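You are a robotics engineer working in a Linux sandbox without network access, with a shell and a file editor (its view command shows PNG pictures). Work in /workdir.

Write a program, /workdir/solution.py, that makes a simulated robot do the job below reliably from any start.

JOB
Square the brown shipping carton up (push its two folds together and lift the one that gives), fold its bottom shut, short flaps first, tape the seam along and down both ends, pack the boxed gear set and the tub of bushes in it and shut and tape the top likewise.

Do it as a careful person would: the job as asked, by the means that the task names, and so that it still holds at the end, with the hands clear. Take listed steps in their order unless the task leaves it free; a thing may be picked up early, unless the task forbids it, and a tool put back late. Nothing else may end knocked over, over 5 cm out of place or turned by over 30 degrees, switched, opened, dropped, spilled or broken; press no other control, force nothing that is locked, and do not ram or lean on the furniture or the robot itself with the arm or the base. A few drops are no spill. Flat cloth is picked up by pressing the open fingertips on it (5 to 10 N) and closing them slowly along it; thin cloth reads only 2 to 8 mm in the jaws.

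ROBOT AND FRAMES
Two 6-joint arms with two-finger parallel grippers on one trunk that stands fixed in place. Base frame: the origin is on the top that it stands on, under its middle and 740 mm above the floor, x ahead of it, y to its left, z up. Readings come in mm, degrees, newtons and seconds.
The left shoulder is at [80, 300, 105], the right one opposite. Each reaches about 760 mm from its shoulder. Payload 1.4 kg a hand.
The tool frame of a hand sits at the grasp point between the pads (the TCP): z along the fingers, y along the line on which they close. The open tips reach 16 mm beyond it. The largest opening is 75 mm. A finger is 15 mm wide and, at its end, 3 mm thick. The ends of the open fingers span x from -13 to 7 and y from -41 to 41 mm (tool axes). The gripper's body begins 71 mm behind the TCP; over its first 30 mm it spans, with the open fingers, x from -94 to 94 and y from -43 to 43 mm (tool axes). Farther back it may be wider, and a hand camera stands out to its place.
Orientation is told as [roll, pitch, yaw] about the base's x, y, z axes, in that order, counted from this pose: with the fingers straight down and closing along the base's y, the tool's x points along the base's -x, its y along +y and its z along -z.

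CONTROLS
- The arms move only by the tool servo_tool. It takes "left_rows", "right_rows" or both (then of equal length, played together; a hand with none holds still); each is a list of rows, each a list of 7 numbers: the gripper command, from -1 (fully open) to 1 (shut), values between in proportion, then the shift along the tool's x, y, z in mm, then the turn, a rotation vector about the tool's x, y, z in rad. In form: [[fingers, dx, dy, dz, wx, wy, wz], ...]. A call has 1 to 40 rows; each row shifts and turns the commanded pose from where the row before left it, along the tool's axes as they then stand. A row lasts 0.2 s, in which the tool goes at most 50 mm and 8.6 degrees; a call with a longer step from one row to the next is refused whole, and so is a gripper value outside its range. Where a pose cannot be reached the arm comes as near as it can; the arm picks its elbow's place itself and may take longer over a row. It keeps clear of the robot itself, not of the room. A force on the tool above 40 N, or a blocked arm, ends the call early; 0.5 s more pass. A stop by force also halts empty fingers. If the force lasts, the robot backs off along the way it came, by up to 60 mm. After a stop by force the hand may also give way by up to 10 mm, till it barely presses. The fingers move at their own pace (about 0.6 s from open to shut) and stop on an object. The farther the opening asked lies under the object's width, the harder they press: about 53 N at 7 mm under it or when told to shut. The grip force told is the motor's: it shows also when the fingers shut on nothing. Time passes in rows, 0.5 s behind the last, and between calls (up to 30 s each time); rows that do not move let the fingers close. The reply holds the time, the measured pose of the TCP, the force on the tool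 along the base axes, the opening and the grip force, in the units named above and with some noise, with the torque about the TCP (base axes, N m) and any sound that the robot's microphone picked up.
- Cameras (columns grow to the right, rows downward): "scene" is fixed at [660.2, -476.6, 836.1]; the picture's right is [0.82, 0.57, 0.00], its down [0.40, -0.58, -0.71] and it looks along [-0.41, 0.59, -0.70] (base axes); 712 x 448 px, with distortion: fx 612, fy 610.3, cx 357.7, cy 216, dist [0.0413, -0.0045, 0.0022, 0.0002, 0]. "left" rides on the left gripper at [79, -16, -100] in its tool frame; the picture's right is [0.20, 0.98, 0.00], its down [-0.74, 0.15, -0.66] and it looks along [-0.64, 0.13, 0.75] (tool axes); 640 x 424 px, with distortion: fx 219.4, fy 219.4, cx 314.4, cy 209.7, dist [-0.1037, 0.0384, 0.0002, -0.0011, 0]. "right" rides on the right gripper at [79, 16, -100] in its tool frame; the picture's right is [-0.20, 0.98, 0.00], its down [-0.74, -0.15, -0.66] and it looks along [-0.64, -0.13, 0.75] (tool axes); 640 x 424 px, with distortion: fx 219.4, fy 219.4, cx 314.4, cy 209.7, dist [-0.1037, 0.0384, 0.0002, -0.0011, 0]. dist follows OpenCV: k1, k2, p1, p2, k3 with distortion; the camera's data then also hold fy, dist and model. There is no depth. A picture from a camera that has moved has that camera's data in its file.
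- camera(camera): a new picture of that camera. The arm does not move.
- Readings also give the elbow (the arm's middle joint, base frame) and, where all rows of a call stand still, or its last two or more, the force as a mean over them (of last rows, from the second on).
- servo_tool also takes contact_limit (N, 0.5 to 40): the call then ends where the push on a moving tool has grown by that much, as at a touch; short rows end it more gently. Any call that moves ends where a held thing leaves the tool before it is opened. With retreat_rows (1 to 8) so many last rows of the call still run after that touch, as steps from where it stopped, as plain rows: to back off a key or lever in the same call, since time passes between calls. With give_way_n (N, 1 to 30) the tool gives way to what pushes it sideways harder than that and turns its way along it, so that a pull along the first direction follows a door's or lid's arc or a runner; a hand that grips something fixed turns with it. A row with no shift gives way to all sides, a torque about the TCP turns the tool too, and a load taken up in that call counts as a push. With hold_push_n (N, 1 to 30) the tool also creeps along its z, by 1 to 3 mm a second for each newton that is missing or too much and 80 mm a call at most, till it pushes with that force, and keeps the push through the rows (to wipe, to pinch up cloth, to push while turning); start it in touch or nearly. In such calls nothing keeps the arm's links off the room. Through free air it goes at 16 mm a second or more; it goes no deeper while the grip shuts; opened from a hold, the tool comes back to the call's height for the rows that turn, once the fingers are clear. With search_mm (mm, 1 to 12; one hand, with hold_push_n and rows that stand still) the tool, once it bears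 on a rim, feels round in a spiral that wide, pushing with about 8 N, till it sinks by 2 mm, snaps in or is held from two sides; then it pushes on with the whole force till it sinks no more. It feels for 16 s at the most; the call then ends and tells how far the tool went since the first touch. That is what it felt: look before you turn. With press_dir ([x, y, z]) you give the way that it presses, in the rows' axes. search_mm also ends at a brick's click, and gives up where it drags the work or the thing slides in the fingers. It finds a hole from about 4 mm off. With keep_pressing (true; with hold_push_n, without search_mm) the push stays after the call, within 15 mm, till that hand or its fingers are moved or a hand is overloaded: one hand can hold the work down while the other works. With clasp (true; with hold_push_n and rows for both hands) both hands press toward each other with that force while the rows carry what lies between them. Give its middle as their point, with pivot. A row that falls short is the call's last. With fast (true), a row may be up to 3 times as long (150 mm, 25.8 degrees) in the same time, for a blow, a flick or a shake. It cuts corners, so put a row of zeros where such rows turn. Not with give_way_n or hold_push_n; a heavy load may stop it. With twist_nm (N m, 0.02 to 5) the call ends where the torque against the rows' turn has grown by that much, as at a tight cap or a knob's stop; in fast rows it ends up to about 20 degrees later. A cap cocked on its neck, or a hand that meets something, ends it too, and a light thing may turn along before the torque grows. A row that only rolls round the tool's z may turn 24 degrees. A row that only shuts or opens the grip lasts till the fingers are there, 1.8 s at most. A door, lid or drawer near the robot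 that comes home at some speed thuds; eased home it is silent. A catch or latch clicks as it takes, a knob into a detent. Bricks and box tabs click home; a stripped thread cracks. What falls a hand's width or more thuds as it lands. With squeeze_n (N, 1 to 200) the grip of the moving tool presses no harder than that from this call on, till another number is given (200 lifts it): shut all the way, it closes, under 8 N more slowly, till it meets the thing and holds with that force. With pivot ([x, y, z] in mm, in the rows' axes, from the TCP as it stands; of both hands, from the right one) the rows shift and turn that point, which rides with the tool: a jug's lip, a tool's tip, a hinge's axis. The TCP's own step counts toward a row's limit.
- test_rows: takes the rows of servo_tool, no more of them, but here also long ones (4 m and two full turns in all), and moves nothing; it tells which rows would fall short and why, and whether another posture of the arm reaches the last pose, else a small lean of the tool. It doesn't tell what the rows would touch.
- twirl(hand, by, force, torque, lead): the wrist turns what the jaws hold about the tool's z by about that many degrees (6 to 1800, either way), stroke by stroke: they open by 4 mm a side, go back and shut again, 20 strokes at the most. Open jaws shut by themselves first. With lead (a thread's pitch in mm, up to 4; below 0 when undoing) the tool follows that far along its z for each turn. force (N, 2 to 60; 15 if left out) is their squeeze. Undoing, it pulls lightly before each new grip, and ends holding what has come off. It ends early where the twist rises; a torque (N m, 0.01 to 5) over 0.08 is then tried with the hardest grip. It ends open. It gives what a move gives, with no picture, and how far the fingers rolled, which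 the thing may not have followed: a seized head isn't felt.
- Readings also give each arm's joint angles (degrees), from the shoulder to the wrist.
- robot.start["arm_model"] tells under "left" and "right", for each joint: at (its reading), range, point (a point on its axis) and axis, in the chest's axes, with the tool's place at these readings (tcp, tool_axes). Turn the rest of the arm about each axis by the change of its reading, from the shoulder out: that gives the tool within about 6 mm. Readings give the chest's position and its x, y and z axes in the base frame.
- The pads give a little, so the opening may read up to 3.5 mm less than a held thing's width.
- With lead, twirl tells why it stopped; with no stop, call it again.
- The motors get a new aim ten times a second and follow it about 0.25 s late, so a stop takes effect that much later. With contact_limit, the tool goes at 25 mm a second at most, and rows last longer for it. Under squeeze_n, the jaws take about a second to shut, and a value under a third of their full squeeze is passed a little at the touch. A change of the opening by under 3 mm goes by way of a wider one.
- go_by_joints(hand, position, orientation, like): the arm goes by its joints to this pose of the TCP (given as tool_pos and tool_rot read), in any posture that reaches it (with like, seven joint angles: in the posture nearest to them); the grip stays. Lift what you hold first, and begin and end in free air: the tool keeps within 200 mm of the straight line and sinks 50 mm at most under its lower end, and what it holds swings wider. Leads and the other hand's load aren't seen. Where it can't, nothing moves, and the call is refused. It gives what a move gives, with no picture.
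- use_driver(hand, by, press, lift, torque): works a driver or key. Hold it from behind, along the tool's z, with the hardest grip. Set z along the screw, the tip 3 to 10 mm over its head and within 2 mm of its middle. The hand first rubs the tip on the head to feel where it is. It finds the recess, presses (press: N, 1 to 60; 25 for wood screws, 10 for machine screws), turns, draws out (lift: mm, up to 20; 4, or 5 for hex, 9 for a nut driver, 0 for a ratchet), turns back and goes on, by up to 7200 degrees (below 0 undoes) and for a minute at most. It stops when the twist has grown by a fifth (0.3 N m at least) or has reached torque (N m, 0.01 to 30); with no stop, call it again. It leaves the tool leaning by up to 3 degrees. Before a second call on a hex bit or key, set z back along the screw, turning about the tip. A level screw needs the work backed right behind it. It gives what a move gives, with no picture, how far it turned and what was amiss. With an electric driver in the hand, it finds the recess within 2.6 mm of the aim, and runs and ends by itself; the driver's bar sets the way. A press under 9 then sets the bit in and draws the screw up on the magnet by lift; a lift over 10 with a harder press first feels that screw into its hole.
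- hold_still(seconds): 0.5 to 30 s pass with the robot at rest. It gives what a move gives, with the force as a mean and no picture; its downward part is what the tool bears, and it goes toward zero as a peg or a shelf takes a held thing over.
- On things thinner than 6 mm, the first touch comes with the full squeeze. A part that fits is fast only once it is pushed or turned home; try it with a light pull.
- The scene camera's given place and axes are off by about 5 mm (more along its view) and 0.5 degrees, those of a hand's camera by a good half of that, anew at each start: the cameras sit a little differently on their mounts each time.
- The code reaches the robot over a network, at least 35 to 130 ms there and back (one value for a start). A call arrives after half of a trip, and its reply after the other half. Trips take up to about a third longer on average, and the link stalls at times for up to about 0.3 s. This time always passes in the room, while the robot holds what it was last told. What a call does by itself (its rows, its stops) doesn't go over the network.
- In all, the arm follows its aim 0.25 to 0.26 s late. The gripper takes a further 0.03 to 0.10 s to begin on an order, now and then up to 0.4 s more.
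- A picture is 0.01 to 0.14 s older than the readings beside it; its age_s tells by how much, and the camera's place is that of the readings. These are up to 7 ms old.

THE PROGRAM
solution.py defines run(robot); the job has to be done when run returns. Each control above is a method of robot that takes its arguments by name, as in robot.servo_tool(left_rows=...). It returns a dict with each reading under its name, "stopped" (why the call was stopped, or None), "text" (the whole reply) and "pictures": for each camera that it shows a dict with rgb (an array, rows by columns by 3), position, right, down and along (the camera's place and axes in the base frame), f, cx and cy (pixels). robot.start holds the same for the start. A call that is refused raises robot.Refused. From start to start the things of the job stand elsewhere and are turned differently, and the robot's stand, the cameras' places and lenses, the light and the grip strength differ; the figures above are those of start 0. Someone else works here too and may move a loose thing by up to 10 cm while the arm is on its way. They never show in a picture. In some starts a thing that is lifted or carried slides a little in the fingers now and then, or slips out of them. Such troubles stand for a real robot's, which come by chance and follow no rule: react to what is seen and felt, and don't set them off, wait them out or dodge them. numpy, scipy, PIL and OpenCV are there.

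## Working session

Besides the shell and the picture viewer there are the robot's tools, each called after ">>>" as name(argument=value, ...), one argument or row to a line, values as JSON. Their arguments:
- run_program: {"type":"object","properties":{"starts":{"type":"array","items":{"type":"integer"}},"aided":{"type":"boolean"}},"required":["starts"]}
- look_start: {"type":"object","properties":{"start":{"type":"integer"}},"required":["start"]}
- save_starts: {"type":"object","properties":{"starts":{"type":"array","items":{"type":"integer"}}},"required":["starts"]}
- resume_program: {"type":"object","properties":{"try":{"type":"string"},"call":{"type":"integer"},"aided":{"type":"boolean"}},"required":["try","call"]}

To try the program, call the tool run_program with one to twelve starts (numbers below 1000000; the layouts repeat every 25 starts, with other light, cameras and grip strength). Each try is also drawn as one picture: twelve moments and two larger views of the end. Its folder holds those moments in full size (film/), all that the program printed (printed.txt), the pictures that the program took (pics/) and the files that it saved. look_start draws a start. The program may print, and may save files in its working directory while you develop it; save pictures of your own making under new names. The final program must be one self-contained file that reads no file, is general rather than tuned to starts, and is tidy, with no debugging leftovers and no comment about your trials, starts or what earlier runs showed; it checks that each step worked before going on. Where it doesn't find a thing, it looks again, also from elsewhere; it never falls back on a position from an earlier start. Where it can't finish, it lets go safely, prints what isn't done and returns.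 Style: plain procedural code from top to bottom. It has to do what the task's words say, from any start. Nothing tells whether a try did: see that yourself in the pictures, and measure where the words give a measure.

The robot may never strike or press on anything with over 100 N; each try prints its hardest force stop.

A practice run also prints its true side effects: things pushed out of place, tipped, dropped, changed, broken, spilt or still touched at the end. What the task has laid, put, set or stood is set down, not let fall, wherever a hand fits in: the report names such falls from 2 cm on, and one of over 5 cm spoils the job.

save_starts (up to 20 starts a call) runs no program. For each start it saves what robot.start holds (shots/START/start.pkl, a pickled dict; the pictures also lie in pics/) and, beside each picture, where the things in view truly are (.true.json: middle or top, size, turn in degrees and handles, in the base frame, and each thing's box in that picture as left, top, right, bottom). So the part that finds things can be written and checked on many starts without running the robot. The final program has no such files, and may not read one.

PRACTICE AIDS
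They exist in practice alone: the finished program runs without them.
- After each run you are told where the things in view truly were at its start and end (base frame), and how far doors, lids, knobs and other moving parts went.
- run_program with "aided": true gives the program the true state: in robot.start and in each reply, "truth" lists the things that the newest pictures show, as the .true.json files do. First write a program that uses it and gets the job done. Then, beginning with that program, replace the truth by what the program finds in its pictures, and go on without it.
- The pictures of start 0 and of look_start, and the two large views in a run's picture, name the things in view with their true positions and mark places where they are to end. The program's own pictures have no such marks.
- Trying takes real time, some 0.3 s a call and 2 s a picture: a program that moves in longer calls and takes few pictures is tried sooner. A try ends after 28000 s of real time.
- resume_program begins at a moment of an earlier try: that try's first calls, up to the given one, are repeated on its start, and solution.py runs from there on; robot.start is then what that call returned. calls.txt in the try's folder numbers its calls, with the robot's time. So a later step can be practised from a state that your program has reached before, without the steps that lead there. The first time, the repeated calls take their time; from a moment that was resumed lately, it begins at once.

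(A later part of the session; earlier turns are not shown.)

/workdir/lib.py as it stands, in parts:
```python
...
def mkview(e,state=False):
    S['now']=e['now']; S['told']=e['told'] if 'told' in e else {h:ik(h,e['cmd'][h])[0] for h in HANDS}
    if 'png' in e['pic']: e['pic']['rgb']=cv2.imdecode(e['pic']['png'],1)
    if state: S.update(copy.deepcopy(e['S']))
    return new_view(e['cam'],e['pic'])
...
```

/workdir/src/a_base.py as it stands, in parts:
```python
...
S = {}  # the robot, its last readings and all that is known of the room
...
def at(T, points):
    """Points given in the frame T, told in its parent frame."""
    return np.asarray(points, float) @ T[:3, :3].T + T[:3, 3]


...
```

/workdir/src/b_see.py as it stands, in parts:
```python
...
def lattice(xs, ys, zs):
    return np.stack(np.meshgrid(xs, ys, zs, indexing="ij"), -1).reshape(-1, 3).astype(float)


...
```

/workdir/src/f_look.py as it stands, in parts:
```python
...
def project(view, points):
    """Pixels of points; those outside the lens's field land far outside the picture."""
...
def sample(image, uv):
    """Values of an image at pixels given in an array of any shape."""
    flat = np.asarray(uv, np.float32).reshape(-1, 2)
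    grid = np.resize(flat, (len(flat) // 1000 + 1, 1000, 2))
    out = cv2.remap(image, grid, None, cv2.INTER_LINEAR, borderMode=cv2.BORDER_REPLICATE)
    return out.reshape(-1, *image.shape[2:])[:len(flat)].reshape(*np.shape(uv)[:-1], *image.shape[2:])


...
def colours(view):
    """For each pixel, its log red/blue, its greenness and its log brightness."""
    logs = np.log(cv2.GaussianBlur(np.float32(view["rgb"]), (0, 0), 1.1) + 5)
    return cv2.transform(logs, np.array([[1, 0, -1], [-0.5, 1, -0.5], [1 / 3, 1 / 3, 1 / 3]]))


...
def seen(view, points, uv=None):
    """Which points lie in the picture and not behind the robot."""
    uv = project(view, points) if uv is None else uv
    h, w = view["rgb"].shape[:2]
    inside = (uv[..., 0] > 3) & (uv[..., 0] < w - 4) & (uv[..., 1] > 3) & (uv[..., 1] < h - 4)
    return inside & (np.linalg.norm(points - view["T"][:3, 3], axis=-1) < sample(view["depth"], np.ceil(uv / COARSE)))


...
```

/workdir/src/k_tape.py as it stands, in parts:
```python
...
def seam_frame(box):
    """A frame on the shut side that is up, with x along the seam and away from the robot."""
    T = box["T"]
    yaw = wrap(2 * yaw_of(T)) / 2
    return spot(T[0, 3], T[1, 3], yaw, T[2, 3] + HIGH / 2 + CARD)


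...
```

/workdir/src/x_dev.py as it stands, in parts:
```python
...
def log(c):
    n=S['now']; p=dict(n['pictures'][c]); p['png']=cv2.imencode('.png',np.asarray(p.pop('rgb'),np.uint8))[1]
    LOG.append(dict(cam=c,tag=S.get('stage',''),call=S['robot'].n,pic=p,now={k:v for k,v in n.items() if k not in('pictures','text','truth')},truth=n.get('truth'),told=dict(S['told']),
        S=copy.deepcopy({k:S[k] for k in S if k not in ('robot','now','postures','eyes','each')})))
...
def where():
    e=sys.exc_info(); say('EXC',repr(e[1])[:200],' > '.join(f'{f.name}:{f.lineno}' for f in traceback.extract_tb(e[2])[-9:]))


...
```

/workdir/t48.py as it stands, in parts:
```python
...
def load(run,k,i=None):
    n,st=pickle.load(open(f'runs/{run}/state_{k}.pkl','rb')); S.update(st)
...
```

```bash
cd /workdir && grep -n "^tape\|EXC" runs/096_start72/out.txt | cut -c1-200; cat li.py; cat q.py; python3 li.py 096_72:4 | head -70
```

```text
13:EXC Trouble('the robot stopped short (out of reach)') attempt:2602 > clear_table:2454 > hand_to:2338 > put:2261 > travel:598 > follow:389 > send:368
141:tape [-46. -46. -36. -21.  -7.   2.  15.  23.  35.  48.  55.  62.  67.  65.  63.  59.  nan]
142:EXC Trouble('the tape does not lie along the seam and down both ends') attempt:2602 > tape:2549
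183:tape [-45. -45. -37. -22. -10.  -1.  11.  23.  34.  45.  56.  65.  68.  66.  65.  61.  nan]
184:EXC Trouble('the tape does not lie along the seam and down both ends') attempt:2602 > tape:2549
225:tape [-40. -37. -30. -19.  -9.   0.  12.  23.  35.  47.  54.  64.  69.  67.  63.  nan  nan]
226:EXC Trouble('the tape does not lie along the seam and down both ends') attempt:2602 > tape:2549
import pickle,sys
for a in sys.argv[1:]:
    run,t=a.split(':'); L=pickle.load(open('runs/'+run.replace('_','_start')+'/log.pkl','rb'))
    print(run,' '.join(f"{i}:{e['call']}{e['cam'][0]}" for i,e in enumerate(L) if str(e['tag']) in t.split(',') and (i+1==len(L) or L[i+1]['call']>e['call']+1)))
# crops round the carton: q.py cols radius size RUN:i,j,k ...
from lib import *
import sys
ims=[];labs=[]
for a in sys.argv[4:]:
    run,I=a.split(':'); L=pickle.load(open('runs/'+run.replace('_','_start')+'/log.pkl','rb'))
    for i in eval('['+I+']'):
        v=mkview(L[i],True); ims.append(crop(v,v['rgb'],S['box']['T'][:3,3]+[0,0,20],float(sys.argv[2]),int(sys.argv[3]))[0]); labs.append(f"{run} {i%len(L)} c{L[i]['call']}")
sheet(ims,int(sys.argv[1]),labels=labs)
096_72 67:263r 69:269s 71:275s 73:278s 75:288s 77:296s 80:304l 82:310r 84:350s 87:360r 90:368r 92:373s 94:379s 97:387l 99:392r 101:432s 104:442r 107:450r 109:457s 111:465s 114:473l 116:479r 118:520s 121:530r 124:538r
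```

```bash
cd /workdir && cat src/p_job.py src/x_dev.py
```

```text
# ---------------------------------------------------------------- the job

def plan_places():
    """Choose where to square the carton (bench), turn it (stand), fold and pack it (nest) and tape it (station).

    These lie as far out as the table and the leaflet allow.
    """
    side = np.sign(S["box"]["T"][1, 0])

    def fits(T, a, b, bearing):
        rim = np.column_stack([at(T, border(a, b, 5)), np.zeros(32)])
        return block_gaps(rim, POLE + S["things"].get("leaflet", [])).min() > 12 and inside_table(at(T, [bearing, 0, 0])) > 0

    def gun_gets_by(station):
        things, wanted = S["things"], grips("gun", True)
        S["things"] = {"leaflet": things.get("leaflet", []), "carton": carton_blocks(bent(carton(shifted(station, 123 * EZ), 90), range(4), 55))}
        room_enough = best_grip("left", "gun", S["gun"], wanted)[1] > 2 or best_move("left", "gun", wanted, [])[0] > 9
        S["things"] = things
        return room_enough

    for t in (0, 0.15, 0.3, 0.45, 0.6, 0.8, 1):
        S["station"] = spot(250 - 48 * t, 92 + 54 * t, 40 + 7 * t)
        if fits(S["station"], END, WIDE / 2 + CARD, END) and (t > 0.5 or gun_gets_by(S["station"])):
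            break
    S["nest"] = spot(250 - 48 * t, 92 - 4 * t, 42 + 2 * t)
    for x in np.arange(235, 199, -5):
        S["bench"] = spot(x, 30 * side, 90 * side)
        if fits(S["bench"], (LONG + WIDE) / 2, HIGH / 2 + FLAP, 0) and inside_table([x + 75, 0, 0]) > 0:
            break
    S["stand"] = spot(x, 76, 90)
    S["work area"] = [block(S["bench"], [-315, -125, 0], [235, 125, 200]), block(np.eye(4), [90, -130, 0], [x + 160, 265, 200]),
                      block(S["station"], [-280, -45, 0], [0, 45, 200]), block(S["station"], [-130, -100, 0], [150, 100, 200])]
    S["packer"] = {"gear set": "left" if S["gear set"][1, 3] > 40 else "right", "tub": "left"}
    say('places', S["station"][:2, 3], x)  #D


def clear_table():
    """Put the goods out of the way, each in reach of the hand that will pack it."""
    plan_places()
    for name in sorted(GOODS, key=lambda name: max(best_grip(h, name, S[name], grips(name))[1] for h in HANDS) < 8):
        try:
            hand_to(S["packer"][name], name, grips(name, True), S["work area"])
        except NoWay:
            S["packer"][name] = OTHER[S["packer"][name]] if name == "gear set" else "left"
            hand_to(S["packer"][name], name, grips(name, name == "gear set"), S["work area"])


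def square():
    for _ in range(9):
        box = observe()
        off = inv(low_fold(flat_at(S["bench"]))) @ low_fold(box)
        far, angle = np.hypot(off[0, 3] - np.clip(off[0, 3], 0, 70 * (box["angle"] > 30)), off[1, 3]), abs(yaw_of(off))
        slack = 1 + (box["angle"] > 10)
        if box["angle"] > 73:
            return
        if far < 14 * slack and angle < 4.5 * slack:
            square_up()
        elif far < 60 and angle < 15:
            drag_flat(S["bench"], 2)
        else:
            drag_flat(shifted(S["bench"], -22 * EX), 1)
    raise Trouble("the walls do not stay up")


def bring_carton(place, within, degrees):
    """Carry the carton till it is seen at the place, and more exactly if the step has failed before."""
    if S["failures"]:
        within, degrees = 7.0, 2.5
    for _ in range(4):
        far, angle = apart(S["box"]["T"], brought_to(place))
        if far < within and angle < degrees:
            return
        carry(place)
        observe()
        within, degrees = within + 3, degrees + 1
    raise Trouble("the carton does not come to its place")


def stand_carton(up):
    """Turn the carton between the hands till its bottom (up is 1) or its top (-1) is up."""
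    place = S["stand"]
    for _ in range(4):
        if up * S["box"]["T"][2, 2] > 0.5:
            return
        bring_carton(place, 22, 5)
        before, axis = S["box"], up * S["box"]["T"][:3, 2]
        quarter_turn(-np.sign(axis[0]) if abs(axis[0]) > 0.5 else 1, place)
        observe([before])
    raise Trouble("the carton does not turn over")


def fold_shut(place, overbend):
    """Fold the side that is up shut, first the short flaps at the place; overbend tells how far they can be pushed in."""
    jams = overbend < 140
    for _ in range(8):
        short, long = (S["box"]["flaps"][list(flaps_on_top(pair).values())] for pair in ((0, 1), (2, 3)))
        if long.min() > 40:
            return
        if not S["taped"] and not 83 < S["box"]["angle"] < 104 and short.min() < 65:
            true_up(place)
        elif short.min() < 65 and long.max() < 20:
            bring_carton(place, *((14, 6) if jams else (25, 14)))
            fold_short(overbend)
        else:
            bring_carton(S["nest"], 14, 6)
            if jams and long.max() < 33:
                trap_short_flaps()
            else:
                fold_long()
                jams = True
        observe()
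    raise Trouble("the flaps do not stay folded")


def fold_bottom():
    stand_carton(1)
    fold_shut(S["stand"], 150)


def fold_top():
    observe()
    fold_shut(S["nest"], 128)


def tape():
    flaps = loose_flaps(S["box"])
    if flaps:
        bring_carton(S["station"], 10, 4)
        fetch("left", "gun", grips("gun", True))
        bring_gun()
        measure_grip()
        hold_flaps()
        shut, whole = S["box"], tape_seam()
        note_carton(bent(shut, flaps[:2], 90 if whole else 55))
        put("left", S["gun"])
        if not is_taped(shut, whole):
            raise Trouble("the tape does not lie along the seam and down both ends")
        S["taped"] += flaps
    return_gun()


def turn_over():
    stand_carton(-1)
    bring_carton(S["nest"], 14, 5)


def return_gun():
    place = S["gun's place"]
    far, angle = apart(S["gun"], place)
    if far > 25 or angle > 12:
        hand = "left" if place[1, 3] > 0 else "right"
        fetch(hand, "gun", [g for g in grips("gun") if grip_ease(hand, place @ g, "gun") > 8] or [best_grip(hand, "gun", place, grips("gun"))[0]])
        put(hand, place)


STEPS = [("find the things", look_round), ("clear the table's middle", clear_table), ("square the carton up", square),
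         ("fold the bottom shut", fold_bottom), ("tape the bottom", tape), ("turn the carton over", turn_over),
         ("pack the gear set", partial(pack, "gear set", 0)), ("pack the tub", partial(pack, "tub", 180)),
         ("fold the top shut", fold_top), ("tape the top", tape)]


def back_off(hand):
    """Draw the hand back from what it touches."""
    T, gap = aim(hand), room(hand)
    away = unit((T[:3, 3] - (S["box"]["T"][:3, 3] if "box" in S else 0)) * [1, 1, 0] + 20 * EZ)
    ways = [true_ik(hand, shifted(T, d * unit(way))) for d in (30, 60) for way in (away, away + EZ, EZ, EZ - T[:3, 2], -T[:3, 2])]
    best = max([S["aim"][hand]] + [q for q, spare in ways if spare > 0], key=lambda q: min(gap(q), 35))
    follow({hand: np.linspace(S["aim"][hand], best, 6)})


def let_go():
    """Free both hands, set down what they hold, and look again at all that may have moved."""
    attempt("ease off", partial(follow, {h: [S["aim"][h]] * 2 for h in HANDS}, {h: NO_PUSH for h in HANDS}))
    for hand in sorted(HANDS, key=lambda h: S["holds"][h] is not None):
        attempt("draw the %s hand back" % hand, partial(back_off, hand))
    for hand in HANDS:
        name = S["holds"][hand]
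        if name and holds_on(hand):
            put(hand, S[name])
        elif name:
            release(hand, name)
            seek(name)
    if "table" in S:
        observe()


def attempt(name, step):
    """Do a step; True if it worked."""
    try:
        step()
    except (Trouble, S["robot"].Refused) as why:
        where()  #D
        print("Could not %s: %s" % (name, why))
        return False
    return True


def run(robot):
    begin(robot)
    draw_postures()
    for hand in HANDS:
        anchor(hand)
    for k, (name, step) in enumerate(STEPS):
        for S["failures"] in range(3):
            if attempt(name, step):
                break
            attempt("let go", let_go)
        else:
            print("Not done: " + ", ".join(name for name, _ in STEPS[k:]))
            break
    for hand in HANDS:
        attempt("take the %s hand clear" % hand, partial(travel, hand, HOME))

import pickle, time, copy, sys, traceback
np.set_printoptions(suppress=True,linewidth=220,precision=1)
LOG=[]; OUT=open('out.txt','w')
def say(*a): print(*a,file=OUT); OUT.flush()
class Counted:
    def __init__(s,robot,n=0): s.r=robot; s.n=n; s.start=robot.start; s.Refused=robot.Refused; s.truth=robot.start.get('truth')
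    def __getattr__(s,name):
        def f(**k):
            r=getattr(s.r,name)(**k); s.n+=1; s.truth=r.get('truth',s.truth)
            extra=[l for l in r['text'].split('\n') if not l.startswith(('t:','left_','right_','chest','left joints','right joints','stops so'))]
            extra=[l for l in extra if not ('rip' in l or 'snap' in l)]
            if extra and name!='camera': say('  !',s.n,str(extra)[:400])
            F=[round(float(np.linalg.norm(r.get(h+'_ft_force',0)))) for h in HANDS]
            if max(F)>25 and name!='camera': say('  F',s.n,F,[f.name for f in traceback.extract_stack() if f.name not in ('send','follow','through','straight','f')][-1])
            return r
        return f
def mark(name):
    pickle.dump((S['robot'].n,{k:v for k,v in S.items() if k not in('robot',)}),open(f'state_{name}.pkl','wb')); say('MARK',name,'call',S['robot'].n,'t',S['now']['t'])
def restore(robot,path):
    n,st=pickle.load(open(path,'rb')); S['taped']=[]; S['fetched']=[]; S['failures']=0; S['adrift']=set(); S.update(st); 'station' in S and S.setdefault('nest',S['station']); S['robot']=Counted(robot,n)
def snap(*cams,tag=''):
    for c in cams:
        r=S['robot'].camera(camera=c); p=dict(r['pictures'][c])
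        LOG.append(dict(cam=c,tag=tag,pic=p,now={k:v for k,v in S['now'].items() if k not in('pictures','text','truth')},truth=r.get('truth'),told=dict(S['told'])))
    return p
def dump(): pickle.dump(LOG,open('log.pkl','wb'))
def truth(): return {t['name'].replace('brown shipping carton','c'):t for t in S['robot'].truth}
def tell(tag=''):
    T=truth(); s=''
    for n in sorted(T):
        t=T[n]
        if 'now' in t and (abs(t['now'])>1 and 'back wall' not in n): s+=' '+''.join(w[0] for w in n.split()[1:])+'=%.1f'%t['now']
        elif n=='c' or (n=='red tape gun' and t['centre'][2]>32): s+=f" {n[:3]}{[int(x) for x in t['centre']]} y{t.get('yaw')} t{t.get('tilt')}"
    say('   T',tag,s)
def show(h,tag=''):
    n=S['now']; tip=frame(S['tip'][h]); A=aim(h)@tip; T=tool(h)@tip
    extra=[l for l in n['text'].split('\n') if not l.startswith(('t:','left_','right_','chest','left joints','right joints','stops so'))]
    say(tag,S['robot'].n,n['t'],h[0],'aim',A[:3,3].round(0),'d',(T-A)[:3,3].round(1),'push',felt_push(h).round(1),n[h+'_opening'],extra or '')
def cal9():
    for h in HANDS:
        z=np.load(f'/workdir/v/cal9_{h}.npy').reshape(8,6); S['errors'][h]=z[[0,2,3,4,5,6,7,1]]
LIMIT=4000
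def watchdog():
    import threading, os, faulthandler
    def bark():
        say('WATCHDOG'); faulthandler.dump_traceback(file=OUT); OUT.flush()
        try: dump()
        finally: os._exit(3)
    t=threading.Timer(LIMIT,bark); t.daemon=True; t.start(); return t
def run(robot):
    dog=watchdog(); t0=time.time()
    try: trial(robot)
    except Exception: where()
    dump(); dog.cancel(); import resource; u=resource.getrusage(0); say('real',round(time.time()-t0),'cpu',round(u.ru_utime),'MB',u.ru_maxrss//1000)
def ang():
    T=truth(); return [T[n]['now'] for n in ('c left wall','c right wall') if n in T][0]

WALLS=['left','right','front','back']
def true_box(T=None):
    T=T or truth(); names=[f'c {w} wall' for w in WALLS]+[f'c {w} {e} flap' for e in ('bottom','top') for w in WALLS]; names[2]='c'
    old=S.setdefault('tb',dict(a=2.,f=np.zeros(8)))
    for n in names[:2]:
        if n in T: old['a']=T[n]['now']
    if names[3] in T: old['a']=180-T[names[3]]['now']
    for k in range(8):
        if names[4+k] in T: old['f'][k]=T[names[4+k]]['now']
    B=carton_blocks(carton(np.eye(4),old['a'],old['f'])); I=[i for i,n in enumerate(names) if n in T]
    P=np.array([B[i][0][:3,3] for i in I]); Q=np.array([T[names[i]]['centre'] for i in I])
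    R=Rotation.align_vectors(Q-Q.mean(0),P-P.mean(0))[0].as_matrix()
    return carton(frame(Q.mean(0)-R@P.mean(0),R),old['a'],old['f'])
def like(b,guess):
    return min([b,spun(b)],key=lambda c:apart(c['T'],guess['T'])[1])
def tell(tag=''):
    b=true_box(); b=like(b,S['box']) if 'box' in S else b
    e=Rotation.from_matrix(b['T'][:3,:3]).as_euler('xyz',degrees=True)
    say('   T',tag,b['T'][:3,3].round(0),'rpy',e.round(0),'a',round(b['angle'],1),b['flaps'].round(0))
def true_find(guess=None):
    return note_carton(like(true_box(),guess or S['box']))
_through=through
def through(paths,pushes=None,**o):
    n=max(len(p) for p in paths.values()); m=S.get('split')
    if not m or n<=m+2: return _through(paths,pushes,**o)
    for i in range(0,n,m):
        ok=_through({h:p[i:i+m] for h,p in paths.items()},pushes and {h:(p[i:i+m] if np.ndim(p)==2 else p) for h,p in pushes.items()},**o)
        S.get('each',lambda:[show(h,' .') for h in paths])()
        [snap(c) for c in S.get('cams',['scene'])]; tell()
    return ok
def onwalls(pair=(0,1)):
    b=like(true_box(),S['box'])
    say('  on',*[at(inv(wall_frames(b)[k]),tip(h)).round(0) for h,k in facing_walls(b,pair).items()])
def gun(h='left'):
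    T=truth(); t=T.get('red tape gun')
    if t:
        G=tool(h)@inv(S['grip']); say('   G centre',at(inv(G),t['centre']).round(0),'handle',at(inv(G),t['handles'][0]).round(0),'torques',(felt_torques(h)*100).round(0))
def others():
    for n,t in truth().items():
        if not n.startswith(('c','blue','boxed','tub','red tape gun')): say('   O',t)
def true_grip(h='left'):
    t=truth()['red tape gun']; G=tool(h)@inv(S['grip']); c=at(inv(G),t['centre']); d=c-at(inv(G),t['handles'][0])
    R=ry(atan2(-d[2],d[0])); in_hand(h,inv(frame(c-R@[0,0,29],R))@S['grip'])
def log(c):
    n=S['now']; p=dict(n['pictures'][c]); p['png']=cv2.imencode('.png',np.asarray(p.pop('rgb'),np.uint8))[1]
    LOG.append(dict(cam=c,tag=S.get('stage',''),call=S['robot'].n,pic=p,now={k:v for k,v in n.items() if k not in('pictures','text','truth')},truth=n.get('truth'),told=dict(S['told']),
        S=copy.deepcopy({k:S[k] for k in S if k not in ('robot','now','postures','eyes','each')})))
def snap(*cams,tag=''): return take(*cams)


def judge(b,share):
    if b is None: return say('   V none')
    t=like(true_box(),b); 
    say('   V',round(share,2),b['T'][:3,3].round(0),'yaw',round(yaw_of(b['T'])),'a',round(b['angle']),b['flaps'].round(0),'| err',(b['T']-t['T'])[:3,3].round(0),round(apart(b['T'],t['T'])[1],1),round(b['angle']-t['angle'],1),(b['flaps']-t['flaps']).round(0).astype(int))
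def steps(robot,first=0,last=99,state=None,tries=3):
    if state is True: pass
    elif state: restore(robot,f'/workdir/runs/{state}/state_{first}.pkl')
    else:
        begin(Counted(robot)); draw_postures()
        for h in HANDS: anchor(h)
    for k,(name,step) in list(enumerate(STEPS))[first:last]:
        S['stage']=k
        for S["failures"] in range(tries):
            if attempt(name,step): break
            if tries>1: attempt("let go", let_go)
        else: return
        mark(k+1)
    if last==99:
        for hand in HANDS: attempt("clear", partial(travel, hand, HOME))
        take('scene'); tell()


def where():
    e=sys.exc_info(); say('EXC',repr(e[1])[:200],' > '.join(f'{f.name}:{f.lineno}' for f in traceback.extract_tb(e[2])[-9:]))


def restore_log(robot,run,k,call):
    restore(robot,f'/workdir/runs/{run}/state_{k}.pkl')
    e=[e for e in pickle.load(open(f'/workdir/runs/{run}/log.pkl','rb')) if e['call']==call][0]
    S.update(e['S']); S['now']={**e['now'],**robot.start}; S['robot'].n=call
    if 'aim' in e['S']: return
    for h in HANDS:
        take_over(h); S['told'][h]=e['told'][h]; S['cmd'][h]=fk(h,e['told'][h]); S['jaws'][h]=opening(h)
```

```bash
cd /workdir && python3 q.py 3 150 400 096_72:85,86,87,102,103,104 && sed -n 1,140p src/f_look.py
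```

```text
# ---------------------------------------------------------------- pictures

# Bounds on log red/blue, on greenness and on log brightness, all counted from the table top's.
COLOURS = {"table": ((-0.21, 0.19), (-0.1, 0.1), (-9, 9)), "card": ((0.78, 1.45), (-0.16, 0.13), (-9, 9)),
           "white": ((0.26, 0.6), (-0.14, 0.04), (0.3, 9)), "red": ((1.0, 9), (-9, -0.22), (-9, 9)),
           "orange": ((1.3, 9), (-0.3, 9), (-9, 9)), "blue": ((-9, -0.24), (-9, 0.05), (-9, 9)),
           "paper": ((0.15, 0.68), (-0.14, 0.08), (-9, 9)), "pale": ((-9, 0.3), (-9, 0.05), (0.24, 9)),
           "warm": ((0.22, 9), (-9, 9), (-9, 9)), "cool": ((-9, 0.14), (-9, 9), (-9, 9))}
COARSE = 4  # pixels a cell in the map of what hides the view


def camera_frame(picture):
    R = np.column_stack([picture["right"], picture["down"], picture["along"]])
    u, _, vt = np.linalg.svd(R)
    return frame(picture["position"], u @ vt)


def project(view, points):
    """Pixels of points; those outside the lens's field land far outside the picture."""
    X = at(inv(view["T"]), points)
    z = np.maximum(X[..., 2], 1e-3)
    x, y = X[..., 0] / z, X[..., 1] / z
    k1, k2, p1, p2, k3 = view["dist"]
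    r2 = np.minimum(x * x + y * y, 4.5)
    s = 1 + r2 * (k1 + r2 * (k2 + r2 * k3))
    x, y = np.clip(x, -9, 9), np.clip(y, -9, 9)
    u = view["f"] * (x * s + 2 * p1 * x * y + p2 * (r2 + 2 * x * x)) + view["cx"]
    v = view["fy"] * (y * s + p1 * (r2 + 2 * y * y) + 2 * p2 * x * y) + view["cy"]
    return np.stack([u, v], -1)


def sample(image, uv):
    """Values of an image at pixels given in an array of any shape."""
    flat = np.asarray(uv, np.float32).reshape(-1, 2)
    grid = np.resize(flat, (len(flat) // 1000 + 1, 1000, 2))
    out = cv2.remap(image, grid, None, cv2.INTER_LINEAR, borderMode=cv2.BORDER_REPLICATE)
    return out.reshape(-1, *image.shape[2:])[:len(flat)].reshape(*np.shape(uv)[:-1], *image.shape[2:])


def coarse_rays(view):
    """Rays through every few pixels, in the camera's axes."""
    h, w = view["rgb"].shape[:2]
    uv = np.dstack(np.meshgrid(np.arange(0.0, w, COARSE), np.arange(0.0, h, COARSE)))
    K = np.array([[view["f"], 0, view["cx"]], [0, view["fy"], view["cy"]], [0, 0, 1]])
    xy = cv2.undistortPoints(uv.reshape(-1, 1, 2), K, np.array(view["dist"], float)).reshape(uv.shape)
    return unit(np.dstack([xy, np.ones(uv.shape[:2])]))


def place(view):
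    """Work out where the camera truly was, and what the robot itself hides from it."""
    camera = view["camera"]
    if camera in HANDS:
        q = view["joints"][camera]
        view["T"] = true_fk(camera, q, view["terms"]) @ inv(fk(camera, q)) @ view["given"] @ nudge(S["errors"][camera][7])
    else:
        view["T"] = view["given"] @ nudge(S["errors"][camera])
    eye = view["T"][:3, 3]
    balls = np.vstack([body(h, view["joints"][h], view["widths"][h])[0] for h in HANDS])
    balls = balls[np.linalg.norm(balls[:, :3] - eye, axis=1) > 80]
    rays = view["rays"].reshape(-1, 3) @ view["T"][:3, :3].T
    depth = np.minimum(first_ball(eye, rays, balls), first_hit(eye, rays, POLE)[0])
    view["depth"] = cv2.erode(depth.reshape(view["rays"].shape[:2]).astype(np.float32), np.ones((2, 2)))


def new_view(camera, picture):
    view = {"fy": picture["f"], "dist": np.zeros(5), **picture, "camera": camera, "given": camera_frame(picture),
            "joints": {h: joints(h) for h in HANDS}, "widths": {h: opening(h) for h in HANDS}}
    if camera in HANDS:
        view["terms"] = error_terms(camera, joints(camera), S["told"][camera] - joints(camera))
    view["rays"] = coarse_rays(view)
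    place(view)
    sharp = cv2.GaussianBlur(np.float32(view["rgb"]), (0, 0), 0.7)
    view["warmth"], view["light"] = sharp[..., 0] - sharp[..., 2], np.log(sharp.mean(2) + 12)
    return view


def colours(view):
    """For each pixel, its log red/blue, its greenness and its log brightness."""
    logs = np.log(cv2.GaussianBlur(np.float32(view["rgb"]), (0, 0), 1.1) + 5)
    return cv2.transform(logs, np.array([[1, 0, -1], [-0.5, 1, -0.5], [1 / 3, 1 / 3, 1 / 3]]))


def take(*cameras):
    views = []
    for camera in cameras:
        S["now"] = {**S["now"], **S["robot"].camera(camera=camera)}
        views.append(new_view(camera, S["now"]["pictures"][camera]))
        log(camera)  #D
    return views


def balance(views):
    """Learn the table top's colour in each camera: the bluest large share of what lies between the arms."""
    points = lattice(np.arange(60, 300, 8), np.arange(-560, 560, 8), 0)
    for camera in {view["camera"] for view in views}:
        found = np.vstack([sample(colours(v), project(v, points[seen(v, points)])) for v in views if v["camera"] == camera])
        tint = np.array([np.percentile(found[:, 0], 12), 0.0]) if len(found) > 30 else np.array([-0.4, 0.06])
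        for _ in range(3 if len(found) > 30 else 0):
            tint = np.median(found[np.abs(found[:, 0] - tint[0]) < 0.15, :2], axis=0)
        S["tint"][camera] = tint
    for view in views:
        view.pop("kinds", None)


def likeness(view, kinds):
    """For each pixel, from 0 to 255, how well its colour suits one of these kinds."""
    def band(values, bounds, soft):
        return np.clip(np.minimum(values - bounds[0], bounds[1] - values) / soft + 0.5, 0, 1)

    known = view.setdefault("kinds", {})
    if kinds not in known:
        if len(known) > 4:
            del known[next(iter(known))]
        a, b, light = cv2.split(colours(view) - np.float32([*S["tint"][view["camera"]], 0]))
        table = np.abs(a) < 0.15
        light = light - np.median(light[table] if table.mean() > 0.02 else light)
        known[kinds] = np.max([255 * band(a, A, 0.08) * band(b, B, 0.05) * band(light, L, 0.2)
                               for A, B, L in map(COLOURS.get, kinds.split())], axis=0).astype(np.uint8)
    return known[kinds]


def suit(view, kinds, uv):
    return sample(likeness(view, kinds), uv) / np.float32(255)


def seen(view, points, uv=None):
    """Which points lie in the picture and not behind the robot."""
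    uv = project(view, points) if uv is None else uv
    h, w = view["rgb"].shape[:2]
    inside = (uv[..., 0] > 3) & (uv[..., 0] < w - 4) & (uv[..., 1] > 3) & (uv[..., 1] < h - 4)
    return inside & (np.linalg.norm(points - view["T"][:3, 3], axis=-1) < sample(view["depth"], np.ceil(uv / COARSE)))


def shaded(views, blocks):
    """The views, with these boxes hiding what lies behind them."""
    out = []
    for view in views:
        reach = first_hit(view["T"][:3, 3], view["rays"].reshape(-1, 3) @ view["T"][:3, :3].T, blocks)[0]
```

View /workdir/v/a.png

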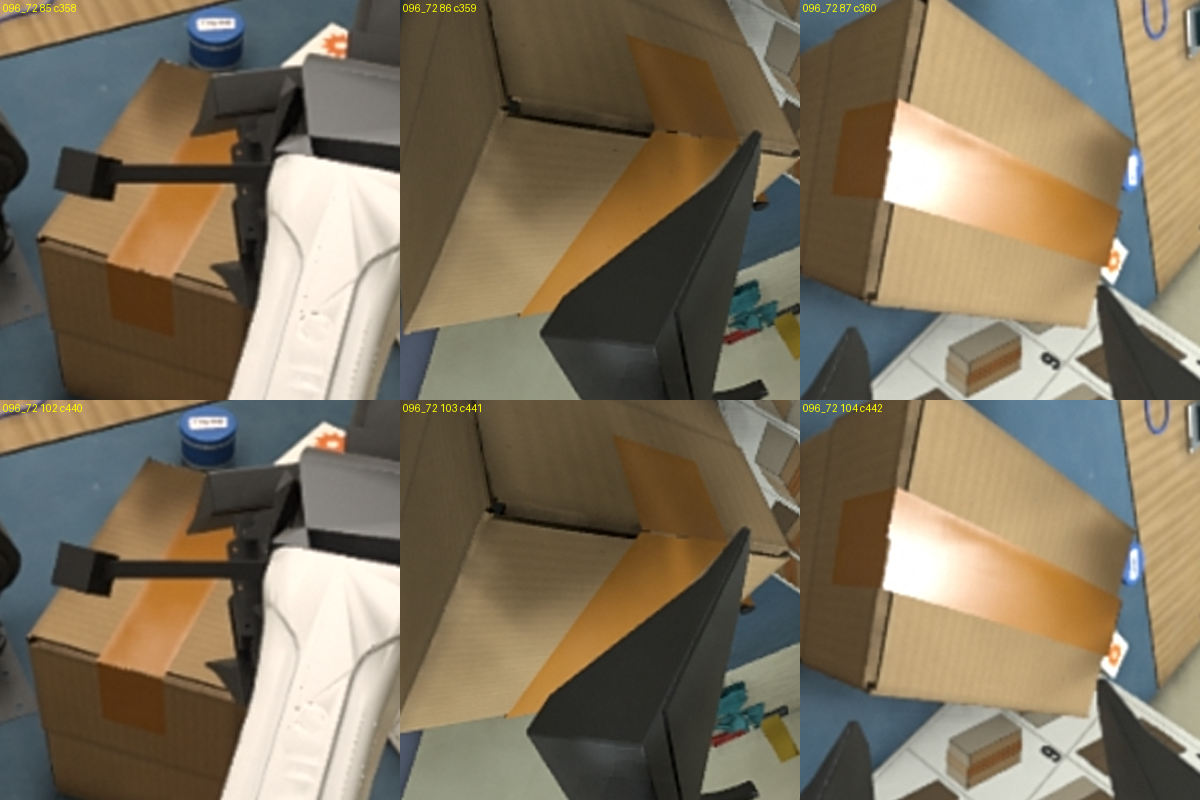

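```bash
cd /workdir && cat r.py lib.py | head -80; cat > t60.py <<'E'
from lib import *
import sys,glob
def vals(views, face, places):
    points = at(face, lattice(places, [-54, -5, 5, 54], 0)).reshape(-1, 4, 3)
    for view in views:
        orange, _, light = np.where(seen(view, points), np.moveaxis(sample(colours(view), project(view, points)), -1, 0), np.nan)
        st = orange[:, 1:3].min(1) - np.maximum(np.fmax(orange[:,0],orange[:,3]), S["tint"][view["camera"]][0] + 0.8)
        gl = light[:,1:3].min(1)-np.fmax(light[:,0],light[:,3])
        print(view['camera'][0],(st*100).round(),'\n  ',(gl*100).round())
L=pickle.load(open('runs/096_start72/log.pkl','rb'))
for I in ([85,86,87],[65,66,67],[81,82]):
    views=[mkview(L[i],True) for i in I]
    box=L[87]['S']['box']
    vals(views,seam_frame(box),np.arange(-96,97,12)); print()
E
python3 t60.py
```

```text
def sub(path,a,b,n=1):
    path='/workdir/src/'+path if '/' not in path else path
    import glob; path=glob.glob(path+'*')[0]
    s=open(path).read(); assert s.count(a)>=1,('missing',path,a); assert n==0 or s.count(a)==n,('count',s.count(a),a)
    open(path,'w').write(s.replace(a,b))
def redef(path,name,text):
    import glob,re; path=glob.glob('/workdir/src/'+path+'*')[0]; s=open(path).read()
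    i=s.index('\ndef '+name+'(')+1; m=re.search(r'\n\n\n(?=\S)',s[i:]); j=i+m.start()+1 if m else len(s)
    open(path,'w').write(s[:i]+text.strip('\n')+'\n'+s[j:] if text.strip() else s[:i]+s[j+2:])
def add(path,text):
    import glob; path=glob.glob('/workdir/src/'+path+'*')[0]; s=open(path).read()
    open(path,'w').write(s.rstrip('\n')+'\n\n\n'+text.strip('\n')+'\n')
import glob,pickle,numpy as np
for f in sorted(glob.glob('/workdir/src/[a-w]_*.py')): exec(open(f).read())
np.set_printoptions(suppress=True,precision=1,linewidth=200)
class Fake:
    Refused=KeyError
    def go_by_joints(s,**k): return s.start
    def __init__(s,k): s.start=pickle.load(open(f'/workdir/shots/{k}/start.pkl','rb'))
TIP=np.array([0,0,15.])
def chk(h,T,w=0,ign=('arm','table')):
    q,sp=ik(h,T); return q.round(0),round(sp),round(room(h,ign,width=w)(q))
begin(Fake(9))
import itertools
def search(h,pts,boxes,azs,tilts,rolls,width=0,top=6,daz=None):
    out=[]
    shapes=[carton_blocks(b) if isinstance(b,dict) else b for b in boxes]
    daz=daz if daz is not None else [0]*len(pts)
    for az,t,r in itertools.product(azs,tilts,rolls):
        worst=None
        for p,sh,d in zip(pts,shapes,daz):
            T=tip_at(p,lean(az+d,t,r))
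            if ik(h,T)[1]<0: worst=None;break
            e=ease(h,T,sh,width); worst=e if worst is None else np.minimum(worst,e)
        if worst is not None: out.append((round(worst.min()),az,t,r,worst.round(0)))
    out.sort(key=lambda o:-o[0])
    for o in out[:top]: print('  ',h,*o)

def say(*a): print(*a)
import copy
def mkview(e,state=False):
    S['now']=e['now']; S['told']=e['told'] if 'told' in e else {h:ik(h,e['cmd'][h])[0] for h in HANDS}
    if 'png' in e['pic']: e['pic']['rgb']=cv2.imdecode(e['pic']['png'],1)
    if state: S.update(copy.deepcopy(e['S']))
    return new_view(e['cam'],e['pic'])
def draw(v,blocks,col=(0,255,0),im=None):
    im=v['rgb'].copy() if im is None else im
    for u in project(v,contours(v,blocks,True)[0]): cv2.circle(im,tuple(u.round().astype(int)),1,col,-1)
    return im
from tools import sheet
import time
PAL={'table':(40,90,120),'card':(200,150,90),'white':(255,255,255),'red':(255,0,0),'orange':(255,140,0),'blue':(0,0,255)}
def classes(v):
    P=np.array([likeness(v,k) for k in PAL]); return (np.array(list(PAL.values()))[P.argmax(0)]*P.max(0)[...,None]).astype(np.uint8)
def crop(v,im,p,r,size=240):
    u=project(v,np.array(p,float)); k=size/2/(r*v['f']/np.linalg.norm(v['T'][:3,3]-p))
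    return cv2.warpAffine(im,np.array([[k,0,size/2-k*u[0]],[0,k,size/2-k*u[1]]]),(size,size),flags=cv2.INTER_CUBIC),lambda P:(project(v,P)-u)*k+size/2
def cropdraw(v,p,r,blocks,size=240,more=None):
    im,f=crop(v,v['rgb'],p,r,size)
    for B,col in ((more,(255,0,255)),(blocks,(0,255,0))):
        if B is not None:
            for u in f(contours(v,B,True)[0]): cv2.circle(im,tuple(u.round().astype(int)),1,col,-1)
    return im
WALLS=['left','right','front','back']
def true_box_of(es,guess):
    T={}
    for e in es: T.update({t['name'].replace('brown shipping carton','c'):t for t in e['truth']})
    names=[f'c {w} wall' for w in WALLS]+[f'c {w} {e} flap' for e in ('bottom','top') for w in WALLS]; names[2]='c'
    a=2.; f=np.zeros(8)
    for n in names[:2]:
        if n in T: a=T[n]['now']
    if names[3] in T: a=180-T[names[3]]['now']
    for k in range(8): f[k]=T[names[4+k]]['now'] if names[4+k] in T else (90 if guess['flaps'][k]>60 else 0)
    B=carton_blocks(carton(np.eye(4),a,f)); I=[i for i,n in enumerate(names) if n in T]
    P=np.array([B[i][0][:3,3] for i in I]); Q=np.array([T[names[i]]['centre'] for i in I])
    R=Rotation.align_vectors(Q-Q.mean(0),P-P.mean(0))[0].as_matrix()
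    b=carton(frame(Q.mean(0)-R@P.mean(0),R),a,f)
    return min([b,spun(b)],key=lambda c:apart(c['T'],guess['T'])[1])
def groups(run):
    L=pickle.load(open(f'runs/{run}/log.pkl','rb')); G=[]
s [nan nan nan nan nan nan nan nan nan nan nan nan nan nan nan nan nan] 
   [nan nan nan nan nan nan nan nan nan nan nan nan nan nan nan nan nan]
l [nan nan nan nan nan nan nan nan nan 65. nan nan nan nan 68. 68. 69.] 
   [ nan  nan  nan  nan  nan  nan  nan  nan  nan -24.  nan  nan  nan  nan  -2.  -6.  -4.]
r [-46. -46. -36. -20.  -7.   3.  15.  24.  36.  49.  56.  64.  69.  66.  64.  59.  65.] 
   [ 41.  39.  37.  29.  20.   9.   3.  -3. -15. -25. -31. -35. -38. -43. -46. -50. -20.]

s [-35. -40.  -4.  -0.   2. -10.   2.   1.   1.   0.   2.   2.   2.  -1.  -1.  -2.  -5.] 
   [ 105.  -16.  -27.  -53.  -49.  -54.  -98.  -93.  -98. -107. -102.  -63.  -65.  -67.  -74.  -80.  -72.]
l [ -0.  -1. -21. -47. -44. -43. -44. -41. -14. -12.  -9. -11. -32. -40. -40. -22. -29.] 
   [  4.   3.   2.   1.   0.  -2.  -6. -18. -28. -35. -34. -24. -24. -51.  -9. -18.  59.]
r [-20.   1.  -0.   1.  -0.  -0.  -1.  -1.  -0.  -1.   0.  -1.  -1.  -0.  -1.  -1.  -0.] 
   [-8. -3. -3. -1.  1.  0. -1. -2. -2. -1. -1.  0. -1. -1.  0.  2.  3.]

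s [-112.  -79.  -27.   nan   nan   nan   nan   nan   nan   nan   nan   nan   nan   nan   nan   nan   nan] 
   [ 86. 105.  45.  nan  nan  nan  nan  nan  nan  nan  nan  nan  nan  nan  nan  nan  nan]
r [ nan  nan  nan  nan  nan   3.   8.  -1.  -3.  -6.  -5.  -7. -14. -23. -11.  -3. -14.] 
   [  nan   nan   nan   nan   nan -149. -175. -206. -178. -167. -151. -155.  -40.   10.  -83.  -73.  -36.]
```

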